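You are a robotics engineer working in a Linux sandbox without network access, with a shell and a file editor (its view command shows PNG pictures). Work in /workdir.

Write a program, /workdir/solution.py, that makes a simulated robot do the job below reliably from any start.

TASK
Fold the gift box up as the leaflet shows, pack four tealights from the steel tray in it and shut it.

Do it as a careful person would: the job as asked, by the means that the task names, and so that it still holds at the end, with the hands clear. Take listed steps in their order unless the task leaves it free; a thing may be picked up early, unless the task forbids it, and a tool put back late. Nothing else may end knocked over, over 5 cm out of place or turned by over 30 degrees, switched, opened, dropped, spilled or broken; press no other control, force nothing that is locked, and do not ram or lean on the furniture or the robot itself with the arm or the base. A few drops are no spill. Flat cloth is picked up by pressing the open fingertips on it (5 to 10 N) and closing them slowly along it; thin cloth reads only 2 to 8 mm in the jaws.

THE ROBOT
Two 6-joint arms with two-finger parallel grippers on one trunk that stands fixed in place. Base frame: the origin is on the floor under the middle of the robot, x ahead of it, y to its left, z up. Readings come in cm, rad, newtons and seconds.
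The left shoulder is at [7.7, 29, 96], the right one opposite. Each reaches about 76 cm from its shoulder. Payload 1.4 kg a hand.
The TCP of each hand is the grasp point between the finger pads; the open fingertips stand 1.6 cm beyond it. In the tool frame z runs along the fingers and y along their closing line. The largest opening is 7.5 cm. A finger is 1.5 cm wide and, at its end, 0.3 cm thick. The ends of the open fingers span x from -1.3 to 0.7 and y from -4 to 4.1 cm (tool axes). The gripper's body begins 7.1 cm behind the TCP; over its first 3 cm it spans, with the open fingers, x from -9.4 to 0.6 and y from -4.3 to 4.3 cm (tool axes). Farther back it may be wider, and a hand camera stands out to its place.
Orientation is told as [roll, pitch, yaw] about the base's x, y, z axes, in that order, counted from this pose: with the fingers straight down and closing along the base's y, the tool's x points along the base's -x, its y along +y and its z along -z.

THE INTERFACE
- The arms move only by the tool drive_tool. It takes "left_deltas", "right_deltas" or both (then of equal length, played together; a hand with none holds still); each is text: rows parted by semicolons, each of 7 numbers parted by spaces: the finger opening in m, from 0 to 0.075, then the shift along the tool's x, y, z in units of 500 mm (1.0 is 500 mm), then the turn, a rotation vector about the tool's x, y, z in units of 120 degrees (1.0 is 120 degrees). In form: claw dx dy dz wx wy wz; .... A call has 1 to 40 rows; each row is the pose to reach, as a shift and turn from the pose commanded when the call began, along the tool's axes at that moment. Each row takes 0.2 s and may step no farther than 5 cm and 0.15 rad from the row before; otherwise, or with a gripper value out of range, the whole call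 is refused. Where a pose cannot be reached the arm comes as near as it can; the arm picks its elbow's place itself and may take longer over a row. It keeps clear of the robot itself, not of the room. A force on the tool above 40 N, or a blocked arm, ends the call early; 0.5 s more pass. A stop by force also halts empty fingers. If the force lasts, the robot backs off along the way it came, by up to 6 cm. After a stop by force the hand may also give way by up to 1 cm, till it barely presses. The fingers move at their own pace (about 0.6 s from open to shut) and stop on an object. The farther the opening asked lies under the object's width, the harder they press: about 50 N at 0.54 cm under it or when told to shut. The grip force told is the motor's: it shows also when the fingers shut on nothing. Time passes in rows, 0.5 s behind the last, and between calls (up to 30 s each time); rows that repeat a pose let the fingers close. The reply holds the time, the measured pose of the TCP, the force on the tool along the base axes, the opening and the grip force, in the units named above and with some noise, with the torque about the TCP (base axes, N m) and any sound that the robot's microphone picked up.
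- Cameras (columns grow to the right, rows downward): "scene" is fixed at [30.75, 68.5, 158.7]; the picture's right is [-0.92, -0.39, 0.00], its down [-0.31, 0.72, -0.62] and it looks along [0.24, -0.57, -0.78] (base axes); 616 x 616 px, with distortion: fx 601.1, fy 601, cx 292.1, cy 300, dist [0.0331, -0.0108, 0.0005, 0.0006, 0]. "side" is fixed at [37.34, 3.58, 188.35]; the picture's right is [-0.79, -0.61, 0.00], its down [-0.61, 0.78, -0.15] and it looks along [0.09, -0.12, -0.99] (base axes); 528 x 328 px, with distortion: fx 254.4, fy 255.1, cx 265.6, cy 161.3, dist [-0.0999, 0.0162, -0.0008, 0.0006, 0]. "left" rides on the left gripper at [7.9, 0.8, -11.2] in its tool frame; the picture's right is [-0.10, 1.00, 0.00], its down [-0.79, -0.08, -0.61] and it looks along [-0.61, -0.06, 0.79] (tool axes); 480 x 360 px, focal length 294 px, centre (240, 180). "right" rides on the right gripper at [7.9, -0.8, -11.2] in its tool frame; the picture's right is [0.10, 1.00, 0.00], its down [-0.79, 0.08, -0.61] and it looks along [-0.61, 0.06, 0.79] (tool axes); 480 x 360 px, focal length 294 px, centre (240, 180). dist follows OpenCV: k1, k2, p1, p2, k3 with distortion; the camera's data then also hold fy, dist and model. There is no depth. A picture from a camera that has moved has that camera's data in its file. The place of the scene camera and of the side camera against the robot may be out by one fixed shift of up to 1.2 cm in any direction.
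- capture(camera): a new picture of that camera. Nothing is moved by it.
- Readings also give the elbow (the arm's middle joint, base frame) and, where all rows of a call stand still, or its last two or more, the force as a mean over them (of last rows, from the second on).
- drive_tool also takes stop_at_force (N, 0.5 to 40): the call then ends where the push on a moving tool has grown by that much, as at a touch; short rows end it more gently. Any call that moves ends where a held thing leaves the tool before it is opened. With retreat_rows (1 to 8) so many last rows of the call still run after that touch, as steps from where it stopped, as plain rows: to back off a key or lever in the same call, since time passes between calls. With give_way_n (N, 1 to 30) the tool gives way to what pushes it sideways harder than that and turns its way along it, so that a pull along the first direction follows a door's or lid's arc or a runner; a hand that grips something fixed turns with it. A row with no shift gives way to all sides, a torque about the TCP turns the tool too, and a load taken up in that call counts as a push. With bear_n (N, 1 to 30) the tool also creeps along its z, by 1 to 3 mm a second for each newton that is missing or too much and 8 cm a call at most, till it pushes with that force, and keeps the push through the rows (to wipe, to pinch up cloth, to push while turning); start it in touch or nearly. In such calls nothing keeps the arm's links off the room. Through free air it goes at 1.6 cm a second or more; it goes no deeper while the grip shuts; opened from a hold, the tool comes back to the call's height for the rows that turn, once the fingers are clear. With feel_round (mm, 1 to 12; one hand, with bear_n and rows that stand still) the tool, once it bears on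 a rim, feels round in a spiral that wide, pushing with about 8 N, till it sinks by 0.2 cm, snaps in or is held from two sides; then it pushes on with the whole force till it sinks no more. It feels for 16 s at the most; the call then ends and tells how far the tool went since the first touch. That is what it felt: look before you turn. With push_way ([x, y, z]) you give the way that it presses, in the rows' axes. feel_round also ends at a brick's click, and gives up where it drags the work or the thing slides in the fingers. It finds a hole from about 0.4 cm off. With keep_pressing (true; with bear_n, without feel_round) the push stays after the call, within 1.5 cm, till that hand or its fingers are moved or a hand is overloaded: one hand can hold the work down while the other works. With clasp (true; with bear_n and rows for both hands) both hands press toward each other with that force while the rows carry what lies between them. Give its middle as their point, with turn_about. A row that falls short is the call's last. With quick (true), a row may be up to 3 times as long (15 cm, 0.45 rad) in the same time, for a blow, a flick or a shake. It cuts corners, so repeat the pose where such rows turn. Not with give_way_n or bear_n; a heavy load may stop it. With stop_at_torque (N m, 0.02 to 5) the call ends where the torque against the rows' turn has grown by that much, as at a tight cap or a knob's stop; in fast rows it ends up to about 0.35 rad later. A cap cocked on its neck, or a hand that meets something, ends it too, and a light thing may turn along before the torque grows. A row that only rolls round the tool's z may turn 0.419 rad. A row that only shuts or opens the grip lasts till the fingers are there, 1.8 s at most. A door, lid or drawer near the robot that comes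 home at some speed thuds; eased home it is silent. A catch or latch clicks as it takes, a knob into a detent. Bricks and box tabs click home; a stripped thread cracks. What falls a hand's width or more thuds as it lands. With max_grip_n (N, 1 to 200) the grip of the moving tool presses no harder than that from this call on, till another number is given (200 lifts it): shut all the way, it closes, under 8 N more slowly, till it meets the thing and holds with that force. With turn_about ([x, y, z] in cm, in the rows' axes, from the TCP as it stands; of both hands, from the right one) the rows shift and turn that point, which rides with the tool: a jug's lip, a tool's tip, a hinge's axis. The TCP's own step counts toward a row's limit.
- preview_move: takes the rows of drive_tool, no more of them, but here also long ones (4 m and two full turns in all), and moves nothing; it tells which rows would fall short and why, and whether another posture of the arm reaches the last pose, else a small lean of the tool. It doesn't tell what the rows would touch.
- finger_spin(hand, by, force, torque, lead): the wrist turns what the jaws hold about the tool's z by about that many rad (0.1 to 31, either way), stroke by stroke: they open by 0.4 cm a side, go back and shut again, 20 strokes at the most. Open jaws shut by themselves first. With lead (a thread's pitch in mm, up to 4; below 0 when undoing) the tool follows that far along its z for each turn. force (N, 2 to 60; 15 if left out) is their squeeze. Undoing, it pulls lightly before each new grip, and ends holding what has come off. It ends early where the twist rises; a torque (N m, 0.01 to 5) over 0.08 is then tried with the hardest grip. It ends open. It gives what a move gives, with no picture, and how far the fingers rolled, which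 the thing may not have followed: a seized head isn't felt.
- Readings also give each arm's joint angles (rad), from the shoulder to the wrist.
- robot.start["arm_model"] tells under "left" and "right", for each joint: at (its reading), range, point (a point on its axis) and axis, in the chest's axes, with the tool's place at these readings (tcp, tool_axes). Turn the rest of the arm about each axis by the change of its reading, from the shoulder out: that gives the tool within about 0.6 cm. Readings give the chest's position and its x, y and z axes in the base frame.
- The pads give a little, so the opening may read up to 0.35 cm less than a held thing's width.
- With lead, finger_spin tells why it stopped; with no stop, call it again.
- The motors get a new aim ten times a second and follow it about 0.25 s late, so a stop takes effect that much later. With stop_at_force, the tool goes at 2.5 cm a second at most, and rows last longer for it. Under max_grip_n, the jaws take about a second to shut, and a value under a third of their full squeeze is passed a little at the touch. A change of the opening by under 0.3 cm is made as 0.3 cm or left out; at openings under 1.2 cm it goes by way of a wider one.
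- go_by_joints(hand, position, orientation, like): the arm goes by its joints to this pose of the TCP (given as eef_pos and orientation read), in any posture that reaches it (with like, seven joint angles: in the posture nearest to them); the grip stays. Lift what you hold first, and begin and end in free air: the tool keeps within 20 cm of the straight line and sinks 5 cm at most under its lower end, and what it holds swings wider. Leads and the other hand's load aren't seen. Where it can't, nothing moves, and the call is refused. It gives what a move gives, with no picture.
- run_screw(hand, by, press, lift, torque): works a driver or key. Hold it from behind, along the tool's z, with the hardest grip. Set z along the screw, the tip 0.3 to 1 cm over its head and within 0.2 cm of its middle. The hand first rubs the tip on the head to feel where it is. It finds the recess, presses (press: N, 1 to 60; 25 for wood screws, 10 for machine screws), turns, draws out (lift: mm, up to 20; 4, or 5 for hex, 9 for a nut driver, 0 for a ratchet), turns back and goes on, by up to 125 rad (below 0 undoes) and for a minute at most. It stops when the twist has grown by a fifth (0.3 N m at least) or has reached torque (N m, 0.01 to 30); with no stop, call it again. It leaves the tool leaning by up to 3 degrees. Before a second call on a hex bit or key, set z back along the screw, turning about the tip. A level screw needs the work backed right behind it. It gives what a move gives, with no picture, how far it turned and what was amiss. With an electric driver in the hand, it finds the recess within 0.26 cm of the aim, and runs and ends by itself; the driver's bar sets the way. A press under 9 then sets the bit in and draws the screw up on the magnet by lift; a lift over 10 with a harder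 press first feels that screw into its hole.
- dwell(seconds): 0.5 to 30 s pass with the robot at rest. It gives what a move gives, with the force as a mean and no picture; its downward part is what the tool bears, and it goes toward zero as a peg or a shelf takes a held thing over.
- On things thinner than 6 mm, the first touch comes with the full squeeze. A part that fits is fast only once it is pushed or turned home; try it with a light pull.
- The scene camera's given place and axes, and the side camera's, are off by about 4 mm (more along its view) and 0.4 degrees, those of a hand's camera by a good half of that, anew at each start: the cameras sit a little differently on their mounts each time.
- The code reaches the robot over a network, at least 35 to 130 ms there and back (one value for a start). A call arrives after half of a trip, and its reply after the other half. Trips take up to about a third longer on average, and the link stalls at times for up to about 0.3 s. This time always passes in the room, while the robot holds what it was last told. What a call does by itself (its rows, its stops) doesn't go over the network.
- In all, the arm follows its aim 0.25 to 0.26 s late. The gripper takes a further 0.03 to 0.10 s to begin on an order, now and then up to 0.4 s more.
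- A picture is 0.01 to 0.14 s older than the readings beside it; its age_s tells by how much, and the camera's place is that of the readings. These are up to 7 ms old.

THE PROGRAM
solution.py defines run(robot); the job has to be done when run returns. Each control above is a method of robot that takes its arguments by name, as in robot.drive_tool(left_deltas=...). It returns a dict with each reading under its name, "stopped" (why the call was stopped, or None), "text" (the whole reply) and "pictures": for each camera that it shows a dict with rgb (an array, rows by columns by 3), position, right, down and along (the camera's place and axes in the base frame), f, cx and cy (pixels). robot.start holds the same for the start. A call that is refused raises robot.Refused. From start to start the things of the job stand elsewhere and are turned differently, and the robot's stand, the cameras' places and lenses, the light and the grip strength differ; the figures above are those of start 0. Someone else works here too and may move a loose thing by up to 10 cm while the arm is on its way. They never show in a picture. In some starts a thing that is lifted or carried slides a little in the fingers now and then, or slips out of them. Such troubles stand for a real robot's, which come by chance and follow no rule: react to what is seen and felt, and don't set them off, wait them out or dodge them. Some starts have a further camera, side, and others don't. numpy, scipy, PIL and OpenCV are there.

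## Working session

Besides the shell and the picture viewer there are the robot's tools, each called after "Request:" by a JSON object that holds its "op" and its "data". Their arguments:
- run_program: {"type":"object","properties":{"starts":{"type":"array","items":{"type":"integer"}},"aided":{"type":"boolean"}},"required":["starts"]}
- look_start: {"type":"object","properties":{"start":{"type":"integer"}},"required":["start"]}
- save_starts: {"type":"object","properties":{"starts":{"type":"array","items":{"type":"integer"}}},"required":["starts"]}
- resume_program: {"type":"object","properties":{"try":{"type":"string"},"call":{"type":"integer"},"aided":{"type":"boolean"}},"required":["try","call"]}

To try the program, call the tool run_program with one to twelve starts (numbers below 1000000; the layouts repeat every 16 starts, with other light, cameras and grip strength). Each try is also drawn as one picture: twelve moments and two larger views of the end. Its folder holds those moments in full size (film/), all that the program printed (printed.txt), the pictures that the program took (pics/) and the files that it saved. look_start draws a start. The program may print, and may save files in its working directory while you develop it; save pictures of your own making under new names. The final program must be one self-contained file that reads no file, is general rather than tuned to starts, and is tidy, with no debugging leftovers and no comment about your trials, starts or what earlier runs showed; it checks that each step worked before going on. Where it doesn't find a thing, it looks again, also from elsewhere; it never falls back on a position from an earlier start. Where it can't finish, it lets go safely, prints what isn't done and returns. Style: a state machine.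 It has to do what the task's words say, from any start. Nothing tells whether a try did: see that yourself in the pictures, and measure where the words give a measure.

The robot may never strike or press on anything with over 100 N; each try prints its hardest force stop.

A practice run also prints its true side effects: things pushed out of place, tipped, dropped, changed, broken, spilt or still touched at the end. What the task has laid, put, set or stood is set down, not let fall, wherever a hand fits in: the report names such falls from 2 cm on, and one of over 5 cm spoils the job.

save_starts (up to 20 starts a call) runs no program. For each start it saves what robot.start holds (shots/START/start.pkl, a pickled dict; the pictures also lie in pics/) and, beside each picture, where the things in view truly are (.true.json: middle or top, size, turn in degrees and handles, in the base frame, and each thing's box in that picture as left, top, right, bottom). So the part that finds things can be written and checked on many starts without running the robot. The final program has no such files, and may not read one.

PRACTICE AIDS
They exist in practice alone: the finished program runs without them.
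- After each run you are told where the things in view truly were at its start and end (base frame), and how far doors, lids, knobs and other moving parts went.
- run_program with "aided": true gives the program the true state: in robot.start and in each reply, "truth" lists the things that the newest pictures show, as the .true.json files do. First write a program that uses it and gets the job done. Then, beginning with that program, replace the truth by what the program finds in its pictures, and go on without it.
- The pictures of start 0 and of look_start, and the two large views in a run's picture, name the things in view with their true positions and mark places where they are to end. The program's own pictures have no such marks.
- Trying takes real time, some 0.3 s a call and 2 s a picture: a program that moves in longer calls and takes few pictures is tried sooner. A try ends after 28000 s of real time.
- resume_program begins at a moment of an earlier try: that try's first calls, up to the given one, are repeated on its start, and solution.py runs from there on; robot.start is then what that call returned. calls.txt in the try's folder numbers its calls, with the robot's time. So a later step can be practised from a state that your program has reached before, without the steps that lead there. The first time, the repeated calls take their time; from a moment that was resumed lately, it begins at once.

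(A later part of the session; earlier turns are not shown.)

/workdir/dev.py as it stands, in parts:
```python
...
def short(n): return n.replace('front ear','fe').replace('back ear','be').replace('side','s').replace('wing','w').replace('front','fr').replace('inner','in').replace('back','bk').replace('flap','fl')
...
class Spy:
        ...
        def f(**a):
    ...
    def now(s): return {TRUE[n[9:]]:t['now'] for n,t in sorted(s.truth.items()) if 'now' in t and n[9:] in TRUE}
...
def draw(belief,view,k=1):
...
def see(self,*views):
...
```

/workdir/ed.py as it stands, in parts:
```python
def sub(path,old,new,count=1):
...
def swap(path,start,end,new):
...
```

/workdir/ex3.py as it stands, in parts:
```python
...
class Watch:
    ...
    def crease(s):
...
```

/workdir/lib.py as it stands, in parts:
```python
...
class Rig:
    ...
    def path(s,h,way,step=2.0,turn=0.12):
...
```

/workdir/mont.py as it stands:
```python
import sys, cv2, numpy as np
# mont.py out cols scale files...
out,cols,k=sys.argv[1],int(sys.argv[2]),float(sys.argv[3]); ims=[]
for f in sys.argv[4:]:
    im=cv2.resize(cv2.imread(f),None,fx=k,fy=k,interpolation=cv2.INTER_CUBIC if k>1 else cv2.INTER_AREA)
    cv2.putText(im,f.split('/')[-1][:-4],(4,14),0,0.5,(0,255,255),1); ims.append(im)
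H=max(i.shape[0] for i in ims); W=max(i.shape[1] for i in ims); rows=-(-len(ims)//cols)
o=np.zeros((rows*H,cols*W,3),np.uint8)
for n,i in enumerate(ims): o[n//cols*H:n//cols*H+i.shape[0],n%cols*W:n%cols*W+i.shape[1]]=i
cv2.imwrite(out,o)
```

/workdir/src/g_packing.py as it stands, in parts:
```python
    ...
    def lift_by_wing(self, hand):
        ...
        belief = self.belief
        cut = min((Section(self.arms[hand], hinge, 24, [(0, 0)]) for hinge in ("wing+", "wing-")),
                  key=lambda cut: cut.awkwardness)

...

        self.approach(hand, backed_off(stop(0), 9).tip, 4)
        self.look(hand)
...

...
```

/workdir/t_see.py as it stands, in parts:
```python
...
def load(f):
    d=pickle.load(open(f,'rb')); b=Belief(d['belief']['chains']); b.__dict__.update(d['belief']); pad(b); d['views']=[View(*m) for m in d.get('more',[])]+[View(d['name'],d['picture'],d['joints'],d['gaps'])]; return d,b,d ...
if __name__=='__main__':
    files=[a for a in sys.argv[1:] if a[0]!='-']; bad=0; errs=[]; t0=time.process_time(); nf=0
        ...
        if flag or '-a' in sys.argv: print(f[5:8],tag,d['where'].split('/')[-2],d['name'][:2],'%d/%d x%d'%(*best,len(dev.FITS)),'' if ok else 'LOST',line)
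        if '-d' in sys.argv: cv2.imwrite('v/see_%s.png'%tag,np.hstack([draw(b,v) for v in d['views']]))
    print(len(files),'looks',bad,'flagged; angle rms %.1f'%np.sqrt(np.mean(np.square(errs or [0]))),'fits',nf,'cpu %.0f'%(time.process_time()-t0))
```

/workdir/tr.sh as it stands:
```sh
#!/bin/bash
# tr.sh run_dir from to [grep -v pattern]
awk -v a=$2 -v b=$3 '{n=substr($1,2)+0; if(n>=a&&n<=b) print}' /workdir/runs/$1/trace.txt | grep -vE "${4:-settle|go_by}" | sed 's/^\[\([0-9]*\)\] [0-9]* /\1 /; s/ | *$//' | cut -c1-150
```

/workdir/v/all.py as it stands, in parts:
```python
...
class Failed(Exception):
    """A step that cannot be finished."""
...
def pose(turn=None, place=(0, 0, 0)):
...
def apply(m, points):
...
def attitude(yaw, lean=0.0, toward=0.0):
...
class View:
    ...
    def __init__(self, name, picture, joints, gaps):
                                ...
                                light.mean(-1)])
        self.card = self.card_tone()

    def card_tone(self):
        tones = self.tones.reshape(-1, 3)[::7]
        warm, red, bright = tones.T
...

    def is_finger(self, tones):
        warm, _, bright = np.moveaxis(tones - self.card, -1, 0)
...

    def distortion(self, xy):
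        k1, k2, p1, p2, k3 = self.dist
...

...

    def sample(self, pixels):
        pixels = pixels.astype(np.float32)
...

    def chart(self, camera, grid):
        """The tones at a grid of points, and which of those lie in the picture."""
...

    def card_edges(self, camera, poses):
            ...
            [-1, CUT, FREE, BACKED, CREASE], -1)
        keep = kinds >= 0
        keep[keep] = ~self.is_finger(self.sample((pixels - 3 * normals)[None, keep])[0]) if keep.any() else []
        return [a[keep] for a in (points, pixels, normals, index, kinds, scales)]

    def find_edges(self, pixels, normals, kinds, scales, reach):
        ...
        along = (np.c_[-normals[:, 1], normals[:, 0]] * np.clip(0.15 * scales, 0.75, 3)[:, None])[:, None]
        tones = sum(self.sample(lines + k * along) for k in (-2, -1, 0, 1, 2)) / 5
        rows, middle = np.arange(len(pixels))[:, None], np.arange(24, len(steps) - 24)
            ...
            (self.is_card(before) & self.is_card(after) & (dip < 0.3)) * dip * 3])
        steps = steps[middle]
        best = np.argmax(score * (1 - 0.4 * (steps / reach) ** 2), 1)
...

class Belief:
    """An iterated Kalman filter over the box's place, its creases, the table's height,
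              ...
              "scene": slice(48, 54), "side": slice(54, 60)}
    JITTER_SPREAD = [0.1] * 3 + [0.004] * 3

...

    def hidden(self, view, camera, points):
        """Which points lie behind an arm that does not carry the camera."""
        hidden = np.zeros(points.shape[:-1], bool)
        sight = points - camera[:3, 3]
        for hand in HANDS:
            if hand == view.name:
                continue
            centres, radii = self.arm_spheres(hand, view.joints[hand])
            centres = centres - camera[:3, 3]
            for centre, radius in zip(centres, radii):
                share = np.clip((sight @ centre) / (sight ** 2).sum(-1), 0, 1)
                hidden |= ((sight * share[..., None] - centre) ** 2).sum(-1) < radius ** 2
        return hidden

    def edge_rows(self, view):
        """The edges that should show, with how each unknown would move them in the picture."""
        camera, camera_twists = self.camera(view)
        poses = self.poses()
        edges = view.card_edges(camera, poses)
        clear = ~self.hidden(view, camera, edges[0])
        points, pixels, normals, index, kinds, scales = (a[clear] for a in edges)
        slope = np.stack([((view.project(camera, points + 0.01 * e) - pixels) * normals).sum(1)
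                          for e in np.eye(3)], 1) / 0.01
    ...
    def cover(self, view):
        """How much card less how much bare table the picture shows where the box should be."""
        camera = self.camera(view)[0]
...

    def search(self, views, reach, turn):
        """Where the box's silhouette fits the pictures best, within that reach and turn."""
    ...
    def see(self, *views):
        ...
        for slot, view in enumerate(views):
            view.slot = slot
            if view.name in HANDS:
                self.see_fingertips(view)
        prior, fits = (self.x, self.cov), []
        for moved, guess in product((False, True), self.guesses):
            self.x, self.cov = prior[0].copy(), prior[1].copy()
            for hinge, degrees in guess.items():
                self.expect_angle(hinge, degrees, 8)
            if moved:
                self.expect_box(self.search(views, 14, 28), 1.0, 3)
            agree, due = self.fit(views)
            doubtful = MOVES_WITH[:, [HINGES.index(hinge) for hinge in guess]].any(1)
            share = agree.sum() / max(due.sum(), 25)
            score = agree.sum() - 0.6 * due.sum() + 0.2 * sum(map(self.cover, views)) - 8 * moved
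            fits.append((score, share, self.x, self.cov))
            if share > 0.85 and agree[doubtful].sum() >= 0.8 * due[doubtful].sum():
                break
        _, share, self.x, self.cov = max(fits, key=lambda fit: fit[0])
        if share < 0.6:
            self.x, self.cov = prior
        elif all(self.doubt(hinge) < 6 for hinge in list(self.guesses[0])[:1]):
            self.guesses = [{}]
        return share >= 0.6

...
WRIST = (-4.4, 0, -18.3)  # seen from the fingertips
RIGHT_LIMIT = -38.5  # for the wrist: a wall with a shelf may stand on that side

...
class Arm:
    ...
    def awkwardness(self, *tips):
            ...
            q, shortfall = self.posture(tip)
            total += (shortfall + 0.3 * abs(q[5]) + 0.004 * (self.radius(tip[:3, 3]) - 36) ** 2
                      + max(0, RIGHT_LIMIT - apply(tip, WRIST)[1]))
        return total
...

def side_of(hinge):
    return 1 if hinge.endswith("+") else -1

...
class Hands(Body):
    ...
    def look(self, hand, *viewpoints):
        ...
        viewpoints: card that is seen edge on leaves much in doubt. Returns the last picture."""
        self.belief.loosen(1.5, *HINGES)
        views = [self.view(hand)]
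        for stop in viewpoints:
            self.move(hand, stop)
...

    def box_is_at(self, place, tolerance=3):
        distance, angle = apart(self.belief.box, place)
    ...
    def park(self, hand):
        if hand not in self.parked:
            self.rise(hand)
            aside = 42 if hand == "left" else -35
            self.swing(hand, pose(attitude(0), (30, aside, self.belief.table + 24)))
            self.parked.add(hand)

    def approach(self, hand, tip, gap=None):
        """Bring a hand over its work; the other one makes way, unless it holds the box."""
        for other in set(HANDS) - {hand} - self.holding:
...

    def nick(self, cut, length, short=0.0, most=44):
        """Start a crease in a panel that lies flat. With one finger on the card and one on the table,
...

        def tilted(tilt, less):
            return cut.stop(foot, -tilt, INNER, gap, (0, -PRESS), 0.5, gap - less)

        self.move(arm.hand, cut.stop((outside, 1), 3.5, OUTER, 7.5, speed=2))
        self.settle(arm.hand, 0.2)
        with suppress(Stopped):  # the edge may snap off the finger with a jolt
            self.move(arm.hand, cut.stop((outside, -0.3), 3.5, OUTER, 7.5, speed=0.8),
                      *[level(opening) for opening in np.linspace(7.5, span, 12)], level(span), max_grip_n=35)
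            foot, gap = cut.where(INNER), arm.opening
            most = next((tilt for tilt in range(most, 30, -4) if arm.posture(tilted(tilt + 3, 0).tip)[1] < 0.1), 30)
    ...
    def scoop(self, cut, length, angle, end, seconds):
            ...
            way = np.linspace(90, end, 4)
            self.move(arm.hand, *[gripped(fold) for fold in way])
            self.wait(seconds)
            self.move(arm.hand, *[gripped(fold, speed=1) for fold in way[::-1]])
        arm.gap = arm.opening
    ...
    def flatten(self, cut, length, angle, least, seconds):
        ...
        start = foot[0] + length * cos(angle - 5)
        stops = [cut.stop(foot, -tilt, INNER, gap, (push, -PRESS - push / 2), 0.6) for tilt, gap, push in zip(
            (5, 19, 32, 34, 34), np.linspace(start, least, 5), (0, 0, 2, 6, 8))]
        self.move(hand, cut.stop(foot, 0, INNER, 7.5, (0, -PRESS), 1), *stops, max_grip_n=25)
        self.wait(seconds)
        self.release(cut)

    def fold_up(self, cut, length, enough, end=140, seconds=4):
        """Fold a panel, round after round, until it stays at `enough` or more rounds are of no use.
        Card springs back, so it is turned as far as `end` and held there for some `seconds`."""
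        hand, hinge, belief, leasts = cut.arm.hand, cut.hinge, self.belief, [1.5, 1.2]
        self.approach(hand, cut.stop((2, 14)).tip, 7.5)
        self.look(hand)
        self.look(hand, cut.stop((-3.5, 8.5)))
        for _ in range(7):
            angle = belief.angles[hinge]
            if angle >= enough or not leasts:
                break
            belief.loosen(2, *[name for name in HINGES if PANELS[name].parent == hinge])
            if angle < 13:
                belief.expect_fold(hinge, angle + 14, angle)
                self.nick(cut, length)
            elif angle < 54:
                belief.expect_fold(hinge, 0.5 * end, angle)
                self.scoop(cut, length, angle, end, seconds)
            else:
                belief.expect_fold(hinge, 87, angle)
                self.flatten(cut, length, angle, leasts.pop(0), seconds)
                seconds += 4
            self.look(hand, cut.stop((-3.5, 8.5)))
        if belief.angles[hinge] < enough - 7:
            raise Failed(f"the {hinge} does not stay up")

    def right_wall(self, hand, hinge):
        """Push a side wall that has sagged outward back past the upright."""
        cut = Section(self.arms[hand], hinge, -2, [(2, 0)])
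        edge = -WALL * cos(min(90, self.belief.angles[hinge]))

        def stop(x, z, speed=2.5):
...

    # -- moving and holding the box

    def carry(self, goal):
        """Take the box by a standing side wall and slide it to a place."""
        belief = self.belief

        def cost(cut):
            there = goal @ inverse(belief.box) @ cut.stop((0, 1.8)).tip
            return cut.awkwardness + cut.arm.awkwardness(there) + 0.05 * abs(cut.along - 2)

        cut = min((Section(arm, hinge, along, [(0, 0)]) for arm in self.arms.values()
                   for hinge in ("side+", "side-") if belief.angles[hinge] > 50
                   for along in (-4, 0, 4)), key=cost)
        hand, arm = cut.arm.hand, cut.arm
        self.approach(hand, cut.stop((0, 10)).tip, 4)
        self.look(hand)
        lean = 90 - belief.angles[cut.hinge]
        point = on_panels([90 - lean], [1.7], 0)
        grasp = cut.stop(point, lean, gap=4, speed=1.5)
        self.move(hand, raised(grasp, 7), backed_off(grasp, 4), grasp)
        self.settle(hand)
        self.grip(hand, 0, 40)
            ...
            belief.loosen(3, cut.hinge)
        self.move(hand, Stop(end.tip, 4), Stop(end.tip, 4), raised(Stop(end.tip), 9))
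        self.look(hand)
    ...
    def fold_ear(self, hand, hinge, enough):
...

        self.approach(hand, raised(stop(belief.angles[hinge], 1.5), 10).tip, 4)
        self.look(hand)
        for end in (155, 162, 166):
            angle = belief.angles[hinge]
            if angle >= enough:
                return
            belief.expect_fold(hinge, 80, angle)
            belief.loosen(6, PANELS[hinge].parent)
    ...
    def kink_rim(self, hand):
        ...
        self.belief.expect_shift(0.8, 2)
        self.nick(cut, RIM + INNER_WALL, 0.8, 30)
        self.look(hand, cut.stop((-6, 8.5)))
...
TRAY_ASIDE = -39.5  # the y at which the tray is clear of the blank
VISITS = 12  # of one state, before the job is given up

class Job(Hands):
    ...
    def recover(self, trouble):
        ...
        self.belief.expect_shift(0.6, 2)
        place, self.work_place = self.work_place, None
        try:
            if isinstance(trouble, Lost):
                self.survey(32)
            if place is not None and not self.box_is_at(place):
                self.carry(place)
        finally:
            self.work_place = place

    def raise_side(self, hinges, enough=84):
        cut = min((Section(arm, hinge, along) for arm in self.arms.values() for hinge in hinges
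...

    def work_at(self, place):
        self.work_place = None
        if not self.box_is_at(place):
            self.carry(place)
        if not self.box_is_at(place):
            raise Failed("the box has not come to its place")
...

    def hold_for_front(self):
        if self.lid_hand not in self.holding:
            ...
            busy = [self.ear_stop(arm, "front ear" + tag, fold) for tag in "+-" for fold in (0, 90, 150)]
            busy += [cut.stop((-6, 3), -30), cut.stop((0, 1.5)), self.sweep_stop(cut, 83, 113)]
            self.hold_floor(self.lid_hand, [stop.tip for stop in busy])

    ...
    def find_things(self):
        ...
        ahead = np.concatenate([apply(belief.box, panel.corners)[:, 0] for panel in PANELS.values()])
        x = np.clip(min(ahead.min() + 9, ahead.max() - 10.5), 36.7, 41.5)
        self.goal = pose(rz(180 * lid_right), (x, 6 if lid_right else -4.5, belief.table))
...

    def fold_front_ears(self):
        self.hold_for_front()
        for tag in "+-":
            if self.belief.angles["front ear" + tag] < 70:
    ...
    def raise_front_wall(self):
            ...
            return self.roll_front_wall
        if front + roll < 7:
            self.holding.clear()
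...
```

```bash
cd /workdir; cp -r src old/src_085; cat > t_bench.py <<'EOF'
"""Vision bench on saved looks with healed priors: t_bench.py [-q] [-d] [every] runs..."""
from t_see import *
import multiprocessing as mp
def one(f):
    d,b,v=load(f); G=list(b.guesses[0]); now=d['now']
    if not G and '-all' not in sys.argv: return None
    for h,a in b.angles.items():
        if h not in G and h in now and abs(a-now[h])>6 and h not in('rim','inner'):
            child=PANELS[h].parent in G and 'ear' in h
            if child: b.expect_angle(h,a-12 if a>-5 else now[h]+12,10)
            elif not any(PANELS[g].parent==h for g in G) or abs(a-now[h])>20: b.expect_angle(h,now[h]+2,3)
    if len(G)==1 and 'ear' in G[0]: b.guesses=[{G[0]:x} for x in (80,b.guesses[1][G[0]] if b.guesses[1][G[0]]<5 else 0,-30,25,50,105)]
    dev.FITS.clear(); t=time.process_time(); ok=b.see(*d['views']); best=max(dev.FITS,key=lambda f:f[0]-.6*f[1])
    A=b.angles; err={h:A[h]-now[h] for h in d['fresh'] if h not in('rim','inner')}
    if 'rim' in G: err['roll']=A['rim']+A['inner']-now['rim']-now['inner']
    tag=f[5:8]+'_'+f.split('start')[1].replace('/looks/','_')[:-4]
    if '-d' in sys.argv: cv2.imwrite('v/see_%s.png'%tag,np.hstack([draw(b,v) for v in d['views']]))
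    main=[err[h] for h in G+['roll'] if h in err]
    bad=' '.join('%s%+.0f(%.0f)'%(short(h),e,now.get(h,now['rim']+now['inner'])) for h,e in err.items() if abs(e)>(7 if h in G+['roll'] else 12))
    return tag,d['where'].split('/')[-2],best,len(dev.FITS),ok,main,bad,time.process_time()-t
if __name__=='__main__':
    files=[]
    for a in sys.argv[1:]:
        if a[0]=='-': continue
        p=a.split('_'); files+=sorted(glob.glob('runs/%s_start%s/looks/%s.pkl'%(p[0],p[1] if len(p)>1 else '*',p[2] if len(p)>2 else '[0-9]*')))
    cv2.setNumThreads(0)
    with mp.Pool(2) as P: R=[r for r in P.map(one,files,4) if r]
    if '-q' not in sys.argv: print('; '.join('%s %s %s%s'%(r[0],r[1][-6:],r[6],'' if r[4] else ' LOST') for r in R if r[6] or not r[4]))
    e=np.abs(np.concatenate([r[5] for r in R]))
    print(len(R),'looks; main err med %.1f p90 %.1f >7: %d >15: %d; flagged %d lost %d; share med %.2f p5 %.2f; fits %.1f cpu %.1f'%(np.median(e),np.percentile(e,90),(e>7).sum(),(e>15).sum(),sum(bool(r[6]) for r in R),sum(not r[4] for r in R),*np.percentile([r[2][0]/max(25,r[2][1]) for r in R],[50,5]),np.mean([r[3] for r in R]),np.mean([r[7] for r in R])))
EOF
export OMP_NUM_THREADS=1 OPENBLAS_NUM_THREADS=1; time python t_bench.py 084 085
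```

```text
084_0_113 old_up s-+26(0); 084_0_134 old_up s-+15(19); 084_0_180 old_up fe-+14(-27); 084_11_133 old_up fe-+23(-35); 084_2_187 t_wall s+-8(88); 084_7_175 old_up s--8(87); 084_7_185 old_up fe-+30(-42); 084_7_220 old_up s+-73(86); 084_7_227 old_up s+-71(85); 084_7_252 old_up s+-69(94) fe++26(-38) be++27(-38); 084_7_269 old_up s+-70(94) fe++25(-37) be++33(-38); 084_7_278 old_up s+-69(94) fe++25(-37) be++28(-38); 084_7_286 old_up s+-67(94) fe++25(-37) be++28(-38); 084_7_298 old_up fe++25(-37) be++16(-37); 084_7_310 old_up s+-57(90) fe++25(-37) be++26(-37); 084_7_322 old_up fe++25(-37) be++15(-37); 084_7_405 t_wall s+-65(92) fe++129(-37) be++26(-37); 084_9_088 old_up s--11(21); 084_9_211 old_up s+-85(85); 084_9_223 old_up s+-59(85); 084_9_235 old_up s+-92(85) be+-23(-8); 084_9_241 old_up  LOST; 084_9_246 survey  LOST; 084_9_247 survey  LOST; 084_9_248 survey  LOST; 084_9_249 survey  LOST; 084_9_252 survey  LOST; 084_9_253 survey  LOST; 084_9_254 survey  LOST; 084_9_255 survey  LOST; 084_9_258 survey  LOST; 084_9_259 survey  LOST; 084_9_260 survey  LOST; 084_9_261 survey  LOST; 085_2_340 ld_ear be-+22(83); 085_2_354 ld_ear be--40(89); 085_2_372 old_up w+-10(21)
176 looks; main err med 1.6 p90 9.3 >7: 19 >15: 14; flagged 24 lost 13; share med 1.18 p5 0.16; fits 4.8 cpu 1.2
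real	1m58.643s
user	3m29.013s
sys	0m0.891s
```

```bash
cd /workdir; cat > /tmp/e3.py <<'EOF'
import sys; sys.path.insert(0,'/workdir')
from ed import *
sub('c','''        self.card = self.card_tone()

''','''        self.card = self.card_tone()
        self.arms = np.zeros(self.rgb.shape[:2], np.float32)  # 1 where the robot is in the way

''')
swap('c','    def is_finger(','    def distortion(','''    def is_grey(self, tones):
        warm, _, bright = np.moveaxis(tones - self.card, -1, 0)
        return (bright < -0.45) & (warm < -0.15)

''')
swap('c','    def sample(','    def chart(','''    def sample(self, pixels, layer=None):
        pixels = pixels.astype(np.float32)
        return cv2.remap(self.tones if layer is None else layer, pixels[..., 0], pixels[..., 1],
                         cv2.INTER_LINEAR, borderMode=cv2.BORDER_REPLICATE)

''')
sub('c','''        keep = kinds >= 0
        keep[keep] = ~self.is_finger(self.sample((pixels - 3 * normals)[None, keep])[0]) if keep.any() else []
''','''        keep = kinds >= 0
        if keep.any():
            keep &= self.sample(pixels[None], self.arms)[0] < 0.5
''')
swap('c','        tones = sum(self.sample(lines + k','        steps = steps[middle]','''        strips = np.array([self.sample(lines + k * along) for k in (-2, -1, 0, 1, 2)])
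        tones, free = strips.mean(0), self.sample(lines, self.arms) < 0.5
        bends = np.abs(strips[:3, ..., 2] - 2 * strips[1:4, ..., 2] + strips[2:, ..., 2]).mean(0)
        rows, middle = np.arange(len(pixels))[:, None], np.arange(24, len(steps) - 24)

        def at(offset, layer=tones):
            return layer[rows, middle + np.round(2 * np.reshape(offset, (-1, 1))).astype(int)]

        near, far, change = (at(-3) + at(-2)) / 2, (at(3) + at(2)) / 2, at(1) - at(-1)
        onto_table = self.is_card(near) & (near[..., 0] - far[..., 0] > 0.1)
        width = np.clip(np.where(kinds == CUT, 0.27, 0.45) * scales, 2.5, 12)
        before, after = at(-width), at(width)
        dip = (np.minimum(before, after) - (at(-width / 3) + at(0) + at(width / 3)) / 3)[..., 2]
        flutes = (sum(at(width * k / 6, bends) for k in range(-2, 3)) / 5
                  - np.maximum(at(-width, bends), at(width, bends)) - 0.04)
        score = at(0, free) * np.choose(kinds[:, None], [
            onto_table * (np.maximum(change[..., 2], -0.5 * change[..., 2]) + 0.5 * (near - far)[..., 0]
                          - 0.3 * change[..., 0]),
            (self.is_card(near) & self.is_card(far)) * np.abs(change[..., 2]) * 1.4,
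            (self.is_card(before) | self.is_card(after)) * (0.6 * np.maximum(dip, 0) + 1.5 * np.maximum(flutes, 0)),
            (self.is_card(before) & self.is_card(after) & (dip < 0.3)) * dip * 3])
''')
swap('d','    def hidden(','    def edge_rows(','''    def hidden(self, view, camera, points):
        """Which points lie behind an arm that does not carry the camera."""
        hidden = np.zeros(points.shape[:-1], bool)
        for hand in set(HANDS) - {view.name}:
            hidden |= behind(*self.arm_spheres(hand, view.joints[hand]), camera[:3, 3], points)
        return hidden

    def mark_arms(self, view):
        """Mark what is dark and grey, wherever a hand may be in the picture."""
        camera = self.camera(view)[0]
        points = camera[:3, 3] + 200 * view.rays(camera, view.grid)
        near = np.zeros(points.shape[:-1], bool)
        for hand in HANDS:
            centres, radii = self.arm_spheres(hand, view.joints[hand])
            across = self.true_tip(hand, view.joints[hand])[:3, 1] * view.gaps[hand] / 2
            count, margin = (8, 0.3) if hand == view.name else (None, 2.5)
            for spheres, offset in ((slice(count), 0), (slice(3), across), (slice(3), -across)):
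                near |= behind(centres[spheres] + offset, radii[spheres] + margin, camera[:3, 3], points)
        near = cv2.resize(near.astype(np.float32), view.arms.shape[::-1])
        view.arms = cv2.dilate(np.float32((near > 0) & view.is_grey(view.tones)), np.ones((5, 5)))

''')
sub('d','''class Belief:''','''def behind(centres, radii, origin, points):
    """Which points are hidden from `origin` by one of the spheres."""
    sight, hidden = points - origin, np.zeros(points.shape[:-1], bool)
    for centre, radius in zip(centres - origin, radii):
        share = np.clip((sight @ centre) / (sight ** 2).sum(-1), 0, 1)
        hidden |= ((sight * share[..., None] - centre) ** 2).sum(-1) < radius ** 2
    return hidden


class Belief:''')
swap('d','''        """How much card less''','    def search(','''        """How much card less how much else the picture shows where the box should be."""
        camera, pixels = self.camera(view)[0], view.grid.reshape(1, -1, 2)
        rays = view.rays(camera, pixels[0])
        index, depth = first_hits(self.poses(), camera[:3, 3], rays)
        met = (index >= 0) & (view.sample(pixels, view.arms)[0] < 0.5)
        clear = ~self.hidden(view, camera, camera[:3, 3] + rays[met] * depth[met, None])
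        return (2 * view.is_card(view.sample(pixels)[0, met][clear]) - 1).sum()

''')
sub('c','''        self.arms = np.zeros(''','''        self.grid = np.dstack(np.mgrid[3:self.rgb.shape[0]:6, 3:self.rgb.shape[1]:6][::-1])
        self.arms = np.zeros(''')
sub('d','''            view.slot = slot
''','''            view.slot = slot
            self.mark_arms(view)
''')
EOF
python /tmp/e3.py; sed -i "s/    if not G and '-all' not in sys.argv: return None/    if (not G and '-all' not in sys.argv) or ('084_start9' in f and int(f[-7:-4])>236): return None/" t_bench.py
export OMP_NUM_THREADS=1 OPENBLAS_NUM_THREADS=1; time python t_bench.py -d 084 085;  python mont.py v/m.png 1 1 v/see_084_7_220.png v/see_084_9_088.png v/see_085_2_340.png
```

```text
084_0_113 old_up s-+28(0); 084_0_125 old_up s-+36(0); 084_0_134 old_up s-+17(19); 084_0_180 old_up fe-+14(-27); 084_11_133 old_up fe-+23(-35); 084_2_187 t_wall s+-7(88); 084_7_185 old_up fe-+30(-42); 084_7_220 old_up s+-129(86); 084_7_252 old_up fe++26(-38); 084_7_269 old_up fe++25(-37); 084_7_278 old_up fe++25(-37); 084_7_286 old_up fe++25(-37); 084_7_298 old_up fe++25(-37); 084_7_310 old_up fe++25(-37); 084_7_322 old_up fe++25(-37); 084_7_405 t_wall fe++129(-37); 084_9_088 old_up s--11(21); 085_2_372 old_up w+-8(21); 085_2_467 old_up fl-7(20)
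163 looks; main err med 1.4 p90 4.9 >7: 8 >15: 4; flagged 19 lost 0; share med 1.33 p5 0.98; fits 1.9 cpu 0.6
real	0m57.273s
user	1m36.059s
sys	0m0.468s
```

View /workdir/v/m.png

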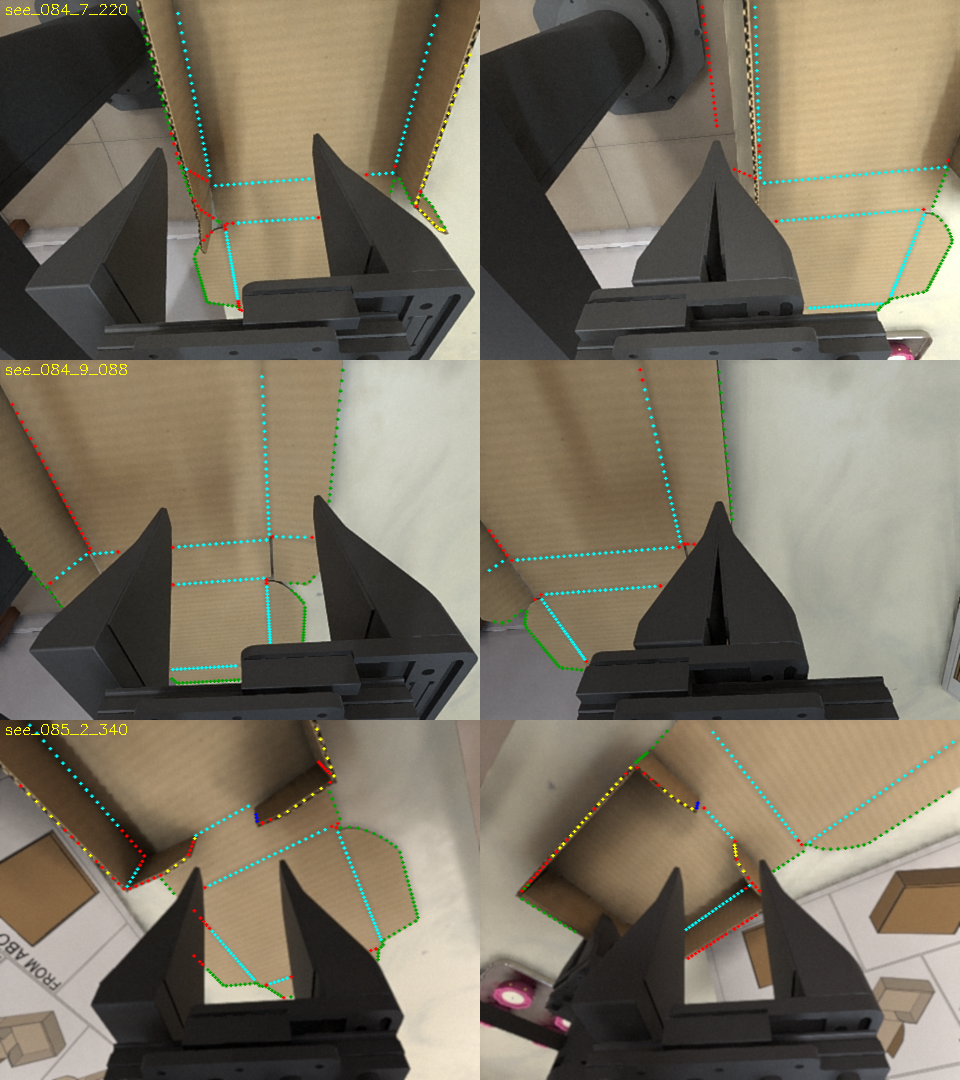

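```bash
cd /workdir; python mont.py v/m.png 1 1 v/see_084_0_113.png v/see_084_0_134.png; ./tr.sh 084_start0 110 134 'settle'| cut -c1-110
```

```text
110 nick/release l -5.4,0.1,8.6 err -0.2,0.1,0.1 g7.3 N0 F9 |  | 42.9 21.1 179
112 look l -10.7,-0.2,8.8 err 0.2,-0.0,0.1 g0.0 N35 F9
114 scoop l -10.3,0.3,4.6 err 0.2,0.3,1.5 g6.3 N0 F3
117 scoop l -10.3,0.2,0.1 err 0.1,0.2,-0.5 g3.3 N0 F14 |  | 42.8 21.1 179
118 scoop l -7.5,-0.0,1.4 err 0.6,-0.0,-1.5 g0.0 N36 F8 |  | 42.0 21.0 -180
119 scoop l -4.2,-0.2,0.4 err 1.8,-0.2,-1.5 g0.0 N36 F4 |  | 42.4 21.0 180
120 scoop/wait dwell |  | 42.5 21.1 180
121 scoop l -8.1,0.3,1.9 err 0.0,0.3,-1.0 g0.0 N36 F8
122 scoop l -4.6,-0.0,8.1 err 0.5,-0.0,-0.4 g7.5 N0 F8
124 look l -11.7,-0.0,8.1 err -0.0,-0.0,-0.4 g0.0 N34 F8
126 nick l -8.8,0.0,0.7 err 1.0,0.0,-0.5 g7.5 N0 F1
129 nick l -10.5,0.3,-0.1 err -0.2,0.3,-0.0 g4.7 N0 F16 |  | 42.4 21.0 180
130 nick l -8.9,0.1,1.3 err 0.9,0.1,-0.4 g4.4 N29 F25 | s-=47
131 nick/release l -5.8,0.1,8.5 err -0.6,0.1,0.0 g7.5 N0 F7 | s-=19 | 42.1 20.9 180
133 look l -11.4,-0.3,8.3 err -0.1,-0.2,-0.3 g0.0 N39 F7
```

View /workdir/v/m.png

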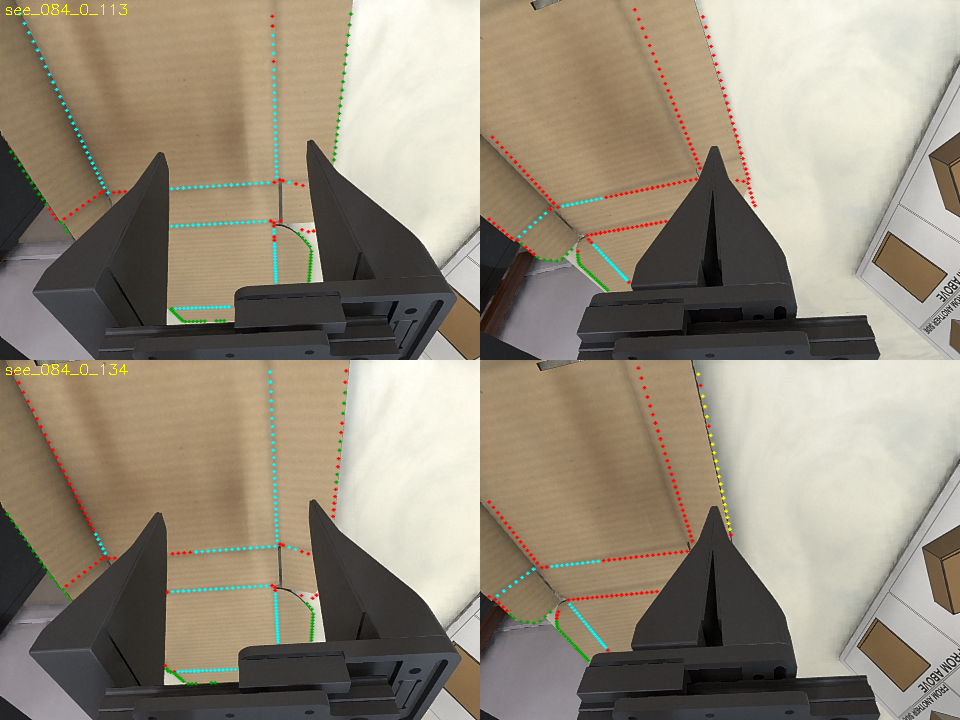

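```bash
cd /workdir; cat > /tmp/e4.py <<'EOF'
import sys; sys.path.insert(0,'/workdir')
from ed import *
swap('d','        prior, fits = (self.x, self.cov), []','        _, share, self.x','''        prior, fits = (self.x, self.cov), []
        for moved in (False, True):
            for rank, guess in enumerate(self.guesses):
                self.x, self.cov = prior[0].copy(), prior[1].copy()
                for hinge, degrees in guess.items():
                    self.expect_angle(hinge, degrees, 8)
                if moved:
                    self.expect_box(self.search(views, 14, 28), 1.0, 3)
                agree, due = self.fit(views)
                doubtful = MOVES_WITH[:, [HINGES.index(hinge) for hinge in guess]].any(1)
                share = agree.sum() / max(due.sum(), 25)
                sunk = sum(max(0, -10 - angle) for hinge, angle in self.angles.items() if "ear" not in hinge)
                score = (agree.sum() - 0.6 * due.sum() + 0.2 * sum(map(self.cover, views))
                         - 8 * moved - 2 * min(rank, 2) - 3 * sunk)
                fits.append((score, share, self.x, self.cov))
                if share > 1 and not sunk and agree[doubtful].sum() > 1.1 * due[doubtful].sum():
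                    break
            if max(fits, key=lambda fit: fit[0])[1] > 0.9:
                break
''')
EOF
python /tmp/e4.py; sed -i "s/^def one(f):/if os.environ.get('J'): Belief.JITTER_SPREAD=[float(os.environ['J'].split(',')[0])]*3+[float(os.environ['J'].split(',')[1])]*3\ndef one(f):/" t_bench.py
export OMP_NUM_THREADS=1 OPENBLAS_NUM_THREADS=1; for J in 0.1,0.004 0.2,0.008 0.3,0.015; do J=$J python t_bench.py 084 085 | sed 's/084_7_2[5-9]. old_up fe++2.(-3.); //g'; done
```

```text
084_0_113 old_up s-+28(0); 084_0_125 old_up s-+36(0); 084_0_134 old_up s-+16(19); 084_0_180 old_up fe-+14(-27); 084_11_133 old_up fe-+23(-35); 084_2_187 t_wall s+-7(88); 084_7_185 old_up fe-+30(-42); 084_7_310 old_up fe++25(-37); 084_7_322 old_up fe++25(-37); 084_7_405 t_wall fe++129(-37); 084_9_088 old_up s--11(21); 085_2_372 old_up w+-8(21); 085_2_467 old_up fl-7(20)
163 looks; main err med 1.3 p90 4.8 >7: 7 >15: 3; flagged 18 lost 0; share med 1.33 p5 0.98; fits 1.9 cpu 0.5
084_0_113 old_up s-+13(0); 084_0_125 old_up s-+17(0); 084_0_180 old_up fe-+14(-27); 084_11_133 old_up fe-+23(-35); 084_7_185 old_up fe-+30(-42); 084_7_310 old_up fe++25(-37); 084_7_322 old_up fe++25(-37); 084_7_405 t_wall fe++129(-37)
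163 looks; main err med 1.2 p90 3.6 >7: 2 >15: 1; flagged 13 lost 0; share med 1.34 p5 1.00; fits 1.7 cpu 0.4
084_0_113 old_up s-+8(0); 084_0_180 old_up fe-+14(-27); 084_11_133 old_up fe-+23(-35); 084_7_185 old_up fe-+30(-42); 084_7_310 old_up fe++25(-37); 084_7_322 old_up fe++25(-37); 084_7_405 t_wall fe++129(-37)
163 looks; main err med 1.2 p90 3.4 >7: 1 >15: 0; flagged 12 lost 0; share med 1.34 p5 1.00; fits 1.7 cpu 0.4
```

```bash
cd /workdir; cat > /tmp/e5.py <<'EOF'
import sys; sys.path.insert(0,'/workdir')
from ed import *
sub('d','[0.1] * 3 + [0.004] * 3','[0.25] * 3 + [0.013] * 3')
sub('f','''        self.belief.loosen(1.5, *HINGES)
''','''        self.belief.loosen(1.5, *HINGES)
        self.belief.expect_shift(0.3, 0.7)
''')
swap('f','    def nick(self','        def tilted(','''    def nick(self, cut, length, angle=0, short=0.0, most=44):
        """Start a crease in a panel that lies nearly flat. With one finger on the card and one on the
        table, the hand closes until the panel is a strut between them; then it tilts and takes it along.
        The inner finger stops so far `short` of the crease."""
        arm, span, lifted = cut.arm, length + short, min(1, max(0, angle) / 6)
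        first, last = 3.15 - length - 0.5 * lifted, span / 2 - length + 0.22 + 0.3 * short

        def level(opening, z=-0.3, press=15, speed=0.5):
            middle = np.interp(opening, (span, span + 1.2), (last, first))
            return cut.stop((middle - 3.75, z), 3.5, OUTER, 7.5, (0, -press), speed, opening, 0)

''')
sub('f','''        self.move(arm.hand, cut.stop((outside, 1), 3.5, OUTER, 7.5, speed=2))
''','''        self.move(arm.hand, level(7.5, 1 + 1.7 * lifted, 0, 2))
''')
sub('f','''            self.move(arm.hand, cut.stop((outside, -0.3), 3.5, OUTER, 7.5, speed=0.8),
                      *[level(opening) for opening in np.linspace(7.5, span, 12)], level(span), max_grip_n=35)
''','''            self.move(arm.hand, level(7.5, press=0, speed=0.8),
                      *[level(opening) for opening in np.linspace(7.5, span, 12)], level(span), max_grip_n=35)
''')
sub('f','self.nick(cut, RIM + INNER_WALL, 0.8, 30)','self.nick(cut, RIM + INNER_WALL, sum(self.front_angles()), 0.6, 30)')
sub('f','''            self.move(arm.hand, *[gripped(fold) for fold in way])
            self.wait(seconds)
''','''            with suppress(Stopped):  # the ears may bar the last of the way
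                self.move(arm.hand, *[gripped(fold) for fold in way])
            self.wait(seconds)
''')
sub('f','''            self.move(arm.hand, *[gripped(fold, speed=1) for fold in way[::-1]])''','''            self.move(arm.hand, *[gripped(fold, speed=1) for fold in way[-2::-1]])''')
sub('f','''        self.move(hand, cut.stop(foot, 0, INNER, 7.5, (0, -PRESS), 1), *stops, max_grip_n=25)
''','''        with suppress(Stopped):
            self.move(hand, cut.stop(foot, 0, INNER, 7.5, (0, -PRESS), 1), *stops, max_grip_n=25)
''')
sub('f','(push, -PRESS - push / 2), 0.6)','(push, -PRESS - push / 4), 0.6)')
swap('f','    def fold_up(self','    def right_wall(','''    def fold_up(self, cut, length, enough, end=140, seconds=4):
        """Fold a panel, round after round, until it stays at about `enough`.
        Card springs back, so it is turned as far as `end` and held there for some `seconds`."""
        hand, hinge, belief, flattened = cut.arm.hand, cut.hinge, self.belief, 0
        ears = [name for name in HINGES if PANELS[name].parent == hinge]
        for attempt in range(8):
            if self.keep_place(2.2) or not attempt:
                self.approach(hand, cut.stop((2, 14)).tip, 7.5)
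                self.look(hand)
                self.look(hand, cut.stop((-3.5, 8.5)))
            angle = belief.angles[hinge]
            if angle >= enough - 5 * flattened:
                return
            if angle < 14:
                belief.expect_fold(hinge, angle + 14, angle)
                self.nick(cut, length, angle)
            elif angle < 54:
                belief.expect_fold(hinge, 0.5 * end, angle)
                self.scoop(cut, length, angle, end, seconds)
            elif flattened < 2:
                belief.expect_fold(hinge, 87, angle)
                for ear in ears:  # they meet the table and are bent back
                    belief.expect_angle(ear, belief.angles[ear] - 12, 10)
                self.flatten(cut, length, angle, 1.5 - 0.3 * flattened, seconds + 4 * flattened)
                flattened += 1
            self.look(hand, cut.stop((-3.5, 8.5)))
            if flattened and belief.angles[hinge] >= enough - 5 * flattened:
                return
        raise Failed(f"the {hinge} does not stay up")

''')
sub('f','''    # -- moving and holding the box
''','''    # -- moving and holding the box

    def keep_place(self, tolerance):
        """Bring the box back to where it is worked on, if it has strayed. Returns whether it had."""
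        place = self.work_place
        if place is None or self.box_is_at(place, tolerance):
            return False
        self.work_place = None
        try:
            self.carry(place)
        finally:
            self.work_place = place
        if not self.box_is_at(place, 3):
            raise Failed("the box has not come to its place")
        return True
''')
sub('f','def box_is_at(self, place, tolerance=3):','def box_is_at(self, place, tolerance):')
sub('f','''        self.approach(hand, cut.stop((0, 10)).tip, 4)
        self.look(hand)
        lean = 90 - belief.angles[cut.hinge]
        point = on_panels([90 - lean], [1.7], 0)
        grasp = cut.stop(point, lean, gap=4, speed=1.5)
        self.move(hand, raised(grasp, 7), backed_off(grasp, 4), grasp)
''','''        self.approach(hand, cut.stop((0, 10)).tip, 4)
        self.look(hand)
        fold = belief.angles[cut.hinge]
        grasp = cut.stop(on_panels([fold], [1.7], 0), gap=4 + 4 * abs(cos(fold)), speed=1.5)
        self.move(hand, raised(grasp, 7), raised(grasp, 4), grasp)
''')
sub('f','''        self.move(hand, Stop(end.tip, 4), Stop(end.tip, 4), raised(Stop(end.tip), 9))''','''        self.move(hand, Stop(end.tip, grasp.gap), Stop(end.tip), raised(Stop(end.tip), 9))''')
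sub('f','''        cut = Section(self.arms[hand], hinge, -2, [(2, 0)])''','''        cut = Section(self.arms[hand], hinge, -5.5, [(2, 0)])''')
sub('f','''        self.rise(hand)
        self.parked.discard(hand)
        self.swing(hand, tip)
''','''        self.rise(hand)
        self.parked.discard(hand)
        here = self.arms[hand].aimed_tip
        if self.holding and abs(here[0, 3] - tip[0, 3]) > 7:  # round the other hand
            self.swing(hand, self.arms[hand].reaching((here + tip)[:3, 3] / 2 + (0, 8 * side_of(hand), 2), 0))
        self.swing(hand, tip)
''')
sub('f','''def side_of(hinge):
    return 1 if hinge.endswith("+") else -1''','''def side_of(name):
    """Of a hinge, along the box's x; of a hand, along the robot's y."""
    return 1 if name.endswith(("+", "left")) else -1''')
sub('f','''        self.approach(hand, raised(stop(belief.angles[hinge], 1.5), 10).tip, 4)
        self.look(hand)
''','''        self.approach(hand, raised(stop(belief.angles[hinge], 1.5), 10).tip, 4)
        belief.expect_fold(hinge, belief.angles[hinge], -30)
        self.look(hand)
''')
sub('f','belief.expect_fold(hinge, 80, angle)','belief.expect_fold(hinge, 85, angle)')
sub('e','''            total += (shortfall + 0.3 * abs(q[5]) + 0.004 * (self.radius(tip[:3, 3]) - 36) ** 2
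                      + max(0, RIGHT_LIMIT - apply(tip, WRIST)[1]))''','''            total += (shortfall + 0.3 * abs(q[5]) + 0.004 * (self.radius(tip[:3, 3]) - 36) ** 2
                      + np.maximum(0, (NEAR_LIMIT, RIGHT_LIMIT) - apply(tip, WRIST)[:2]).sum())''')
sub('e','''RIGHT_LIMIT = -38.5  # for the wrist: a wall with a shelf may stand on that side''','''NEAR_LIMIT, RIGHT_LIMIT = 25, -38.5  # for the wrist: the chest is in the way, and maybe a shelf''')
swap('h','        place, self.work_place = self.work_place, None','    def raise_side(','''        if isinstance(trouble, Lost):
            self.survey(32)
        self.keep_place(3)

''')
swap('h','    def work_at(','    def hold_for_front(','''    def work_at(self, place):
        self.work_place = place
        self.keep_place(2.2)

''')
sub('h','def raise_side(self, hinges, enough=84):','def raise_side(self, hinges, enough=UPRIGHT):')
sub('h','< 84:','< UPRIGHT:',2)
sub('h','VISITS = 12','UPRIGHT = 78  # a side wall that stays at this can be pushed to stand straight\nVISITS = 12')
sub('h','36.7, 41.5)','37.7, 41.5)')
sub('h','''        if front + roll < 7:''','''        if front + roll < 6:''')
sub('h','''    def fold_front_ears(self):
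        self.hold_for_front()''','''    def fold_front_ears(self):
        self.keep_place(2.2)
        self.hold_for_front()''')
sub('h','''            busy += [cut.stop((-6, 3), -30), cut.stop((0, 1.5)), self.sweep_stop(cut, 83, 113)]
''','''            busy += [cut.stop((0, 1.5)), self.sweep_stop(cut, 83, 113)]
            busy += [self.wall_section(arm, hinge).stop((2.5, 3.2)) for hinge in SIDES]
''')
sub('f','''    def right_wall(self, hand, hinge):''','''    def wall_section(self, arm, hinge):
        return Section(arm, hinge, -5.5, [(2, 0)])

    def right_wall(self, hand, hinge):''')
sub('f','''        cut = Section(self.arms[hand], hinge, -5.5, [(2, 0)])''','''        cut = self.wall_section(self.arms[hand], hinge)''')
EOF
python /tmp/e5.py; sed -n 70,110p mock.py
```

```text
def see(self,*views):
    for h,a in self.guesses[0].items(): self.expect_angle(h,a+(12 if h=='front' and a==47 else 0)*0,1)
    self.guesses=[{}]; return True
Belief.see=see; Belief.see_fingertips=lambda s,v:None
Belief.search=lambda s,v,r,t: pose(rz(F.tr['gift box']['yaw']),[*F.tr['gift box']['centre'][:2],74])
class V:
    def __init__(s,name,*a): s.name=name
    def find_tealights(s,cam,h):
        if h>78: return []
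        return [p for p in F.lights]
View=V; Belief.camera=lambda s,v:(np.eye(4),None)
def find_tray(view,cam,near,table):
    t=azimuth(F.tray[:,0]); t+=90*round((azimuth(near[:,0])-t)/90); return pose(rz(t),F.tray[:3,3])
_slide=Hands.slide_tray
def slide(s,hand,goal):
    t=s.tray; _slide(s,hand,goal); M=goal@inverse(t); F.lights=[apply(M,p) if np.linalg.norm(p-F.tray[:3,3])<10 else p for p in F.lights]; F.tray=M@F.tray
Hands.slide_tray=slide
_set=Hands.set_tealight
def sett(s,hand,place):
    _set(s,hand,place); F.lights.pop(int(np.argmin([s.arms['right'].radius(p)+99*(np.linalg.norm(p-F.tray[:3,3])>10) for p in F.lights]))); F.lights.append(apply(s.belief.box,place))
Hands.set_tealight=sett
_init=Job.__init__
def init(s,r): _init(s,r); F.job=s
Job.__init__=init
_rec=Job.recover
def rec(s,t): print('   trouble',t); _rec(s,t)
Job.recover=rec
TR=[(49,-22),(42.6,-14),(35.5,-32.5),(38.8,-24.4),(35.7,-35.3),(36.9,-13.6),(46.7,-8.1),(52,-29),(48.9,-22.2),(56,-29),(42.9,-30.3),(35,-13.3),(53,-12),(49.6,-8.4),(41.9,-10.8),(52.1,-15.3)]
for k in map(int,sys.argv[1:]):
    F=Fake(k); g=F.tr.get('steel tray',dict(centre=TR[k],yaw=20)); F.tray=pose(rz(g['yaw']),[*g['centre'][:2],74.4]); F.lights=[apply(F.tray,[a*4.2,b*4.4,1.7]) for a in(1,-1) for b in(1,-1)]
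    t=time.time(); run(F)
    print('== layout',k,'calls',F.n,'pics',F.pics,'robot s %.0f'%F.t,'cpu %.0f'%(time.time()-t),'goal',F.job.goal[:2,3])
    for w,d in F.worst.items(): print('    ',w,{a:round(float(b),1) for a,b in d.items()})
print({k:int(v) for k,v in F.time.items()})
```

```bash
cd /workdir; cat > /tmp/e6.py <<'EOF'
import sys; sys.path.insert(0,'/workdir')
from ed import *
sub('f','''        belief = self.belief

        def cost(cut):''','''        belief = self.belief
        for holder in list(self.holding):
            self.let_go(holder)

        def cost(cut):''')
sub('mock.py','''_init=Job.__init__''','''_ear=Hands.fold_ear
def ear(s,hand,hinge,e):
    _ear(s,hand,hinge,e)
    if 'front' in hinge: s.belief.expect_angle('side'+hinge[-1],72,1)
Hands.fold_ear=ear
_init=Job.__init__''')
EOF
python /tmp/e6.py; python mock.py 0 5 13 9 2>&1 | grep -v "^{"
```

```text
Done.
== layout 0 calls 499 pics 112 robot s 757 cpu 10 goal [41.5  6. ]
     raise_near_side/raise_side/fold_up {'short_deg': 4.4}
     fold_front_ears/right_wall/look {'short_deg': 5.4}
     fold_back_ears/fold_ear {'arms': 1.4}
     raise_lid/lift_by_wing {'short_deg': 14.0}
Done.
== layout 5 calls 505 pics 114 robot s 772 cpu 9 goal [37.7  6. ]
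     fold_back_ears/fold_ear {'arms': 1.4}
     pack/take_tealight {'chest': 0.3}
     raise_lid/lift_by_wing {'short_cm': 3.0, 'short_deg': 29.2}
Done.
== layout 13 calls 508 pics 114 robot s 789 cpu 10 goal [37.7 -4.5]
     raise_front_wall/sweep_front {'wrist_y': -38.8}
     fold_back_ears/fold_ear {'arms': 1.4}
     raise_lid/lift_by_wing {'short_deg': 21.8}
Done.
== layout 9 calls 499 pics 112 robot s 758 cpu 11 goal [41.5  6. ]
     move_tray_aside/slide_tray/approach {'short_cm': 0.9, 'short_deg': 4.1}
     raise_near_side/raise_side/fold_up {'short_deg': 4.4}
     fold_front_ears/right_wall/look {'short_deg': 5.4}
     fold_back_ears/fold_ear {'arms': 1.4}
     raise_lid/lift_by_wing {'short_deg': 14.0}
```

```bash
cd /workdir; cat > /tmp/e7.py <<'EOF'
import sys; sys.path.insert(0,'/workdir')
from ed import *
swap('g','''        cut = min((Section(self.arms[hand], hinge, 24, [(0, 0)])''','''        self.approach(hand, backed_off(stop(0), 9).tip, 4)''','''
        def grasp(hinge, fin, share, lift):
            """On a wing, with the lid lifted so far; the hand turns by a `share` of that."""
            side = side_of(hinge)
            wing = panel_poses(belief.box, {**belief.angles, "back": 0.8 * lift, "lid": 0.2 * lift})[hinge]
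            point = apply(wing, (side * (PANELS["wing+"].pivot[0] + 1.9), 24, CARD / 2))
            turn = rx(share * lift) @ ry(side * (90 - belief.angles[hinge])) @ attitude(fin)
            return pose(belief.box[:3, :3] @ turn, point)

        way = min(product(("wing+", "wing-"), (90, -90), (0.67, 0.45)), key=lambda way: -2 * way[2]
                  + self.arms[hand].awkwardness(*[grasp(*way, lift) for lift in (0, 30, 65)]))

        def stop(lift, gap=0):
            return Stop(grasp(*way, lift), gap, speed=2)

''')
sub('g','''        belief = self.belief

        def grasp(hinge''','''        belief = self.belief

        def grasp(hinge''')
sub('g','''        self.approach(hand, backed_off(stop(0), 9).tip, 4)''','''        self.approach(hand, backed_off(stop(0), 9).tip, 4); print('way',way)''')
EOF
python /tmp/e7.py; python mock.py 0 5 13 2>&1 | grep -E "way|lift|=="; sed -i "s/; print('way',way)//" src/g_packing.py
```

```text
way ('wing+', -90, 0.45)
== layout 0 calls 499 pics 112 robot s 757 cpu 10 goal [41.5  6. ]
way ('wing+', -90, 0.45)
== layout 5 calls 504 pics 114 robot s 769 cpu 9 goal [37.7  6. ]
way ('wing-', -90, 0.45)
== layout 13 calls 507 pics 114 robot s 786 cpu 9 goal [37.7 -4.5]
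```

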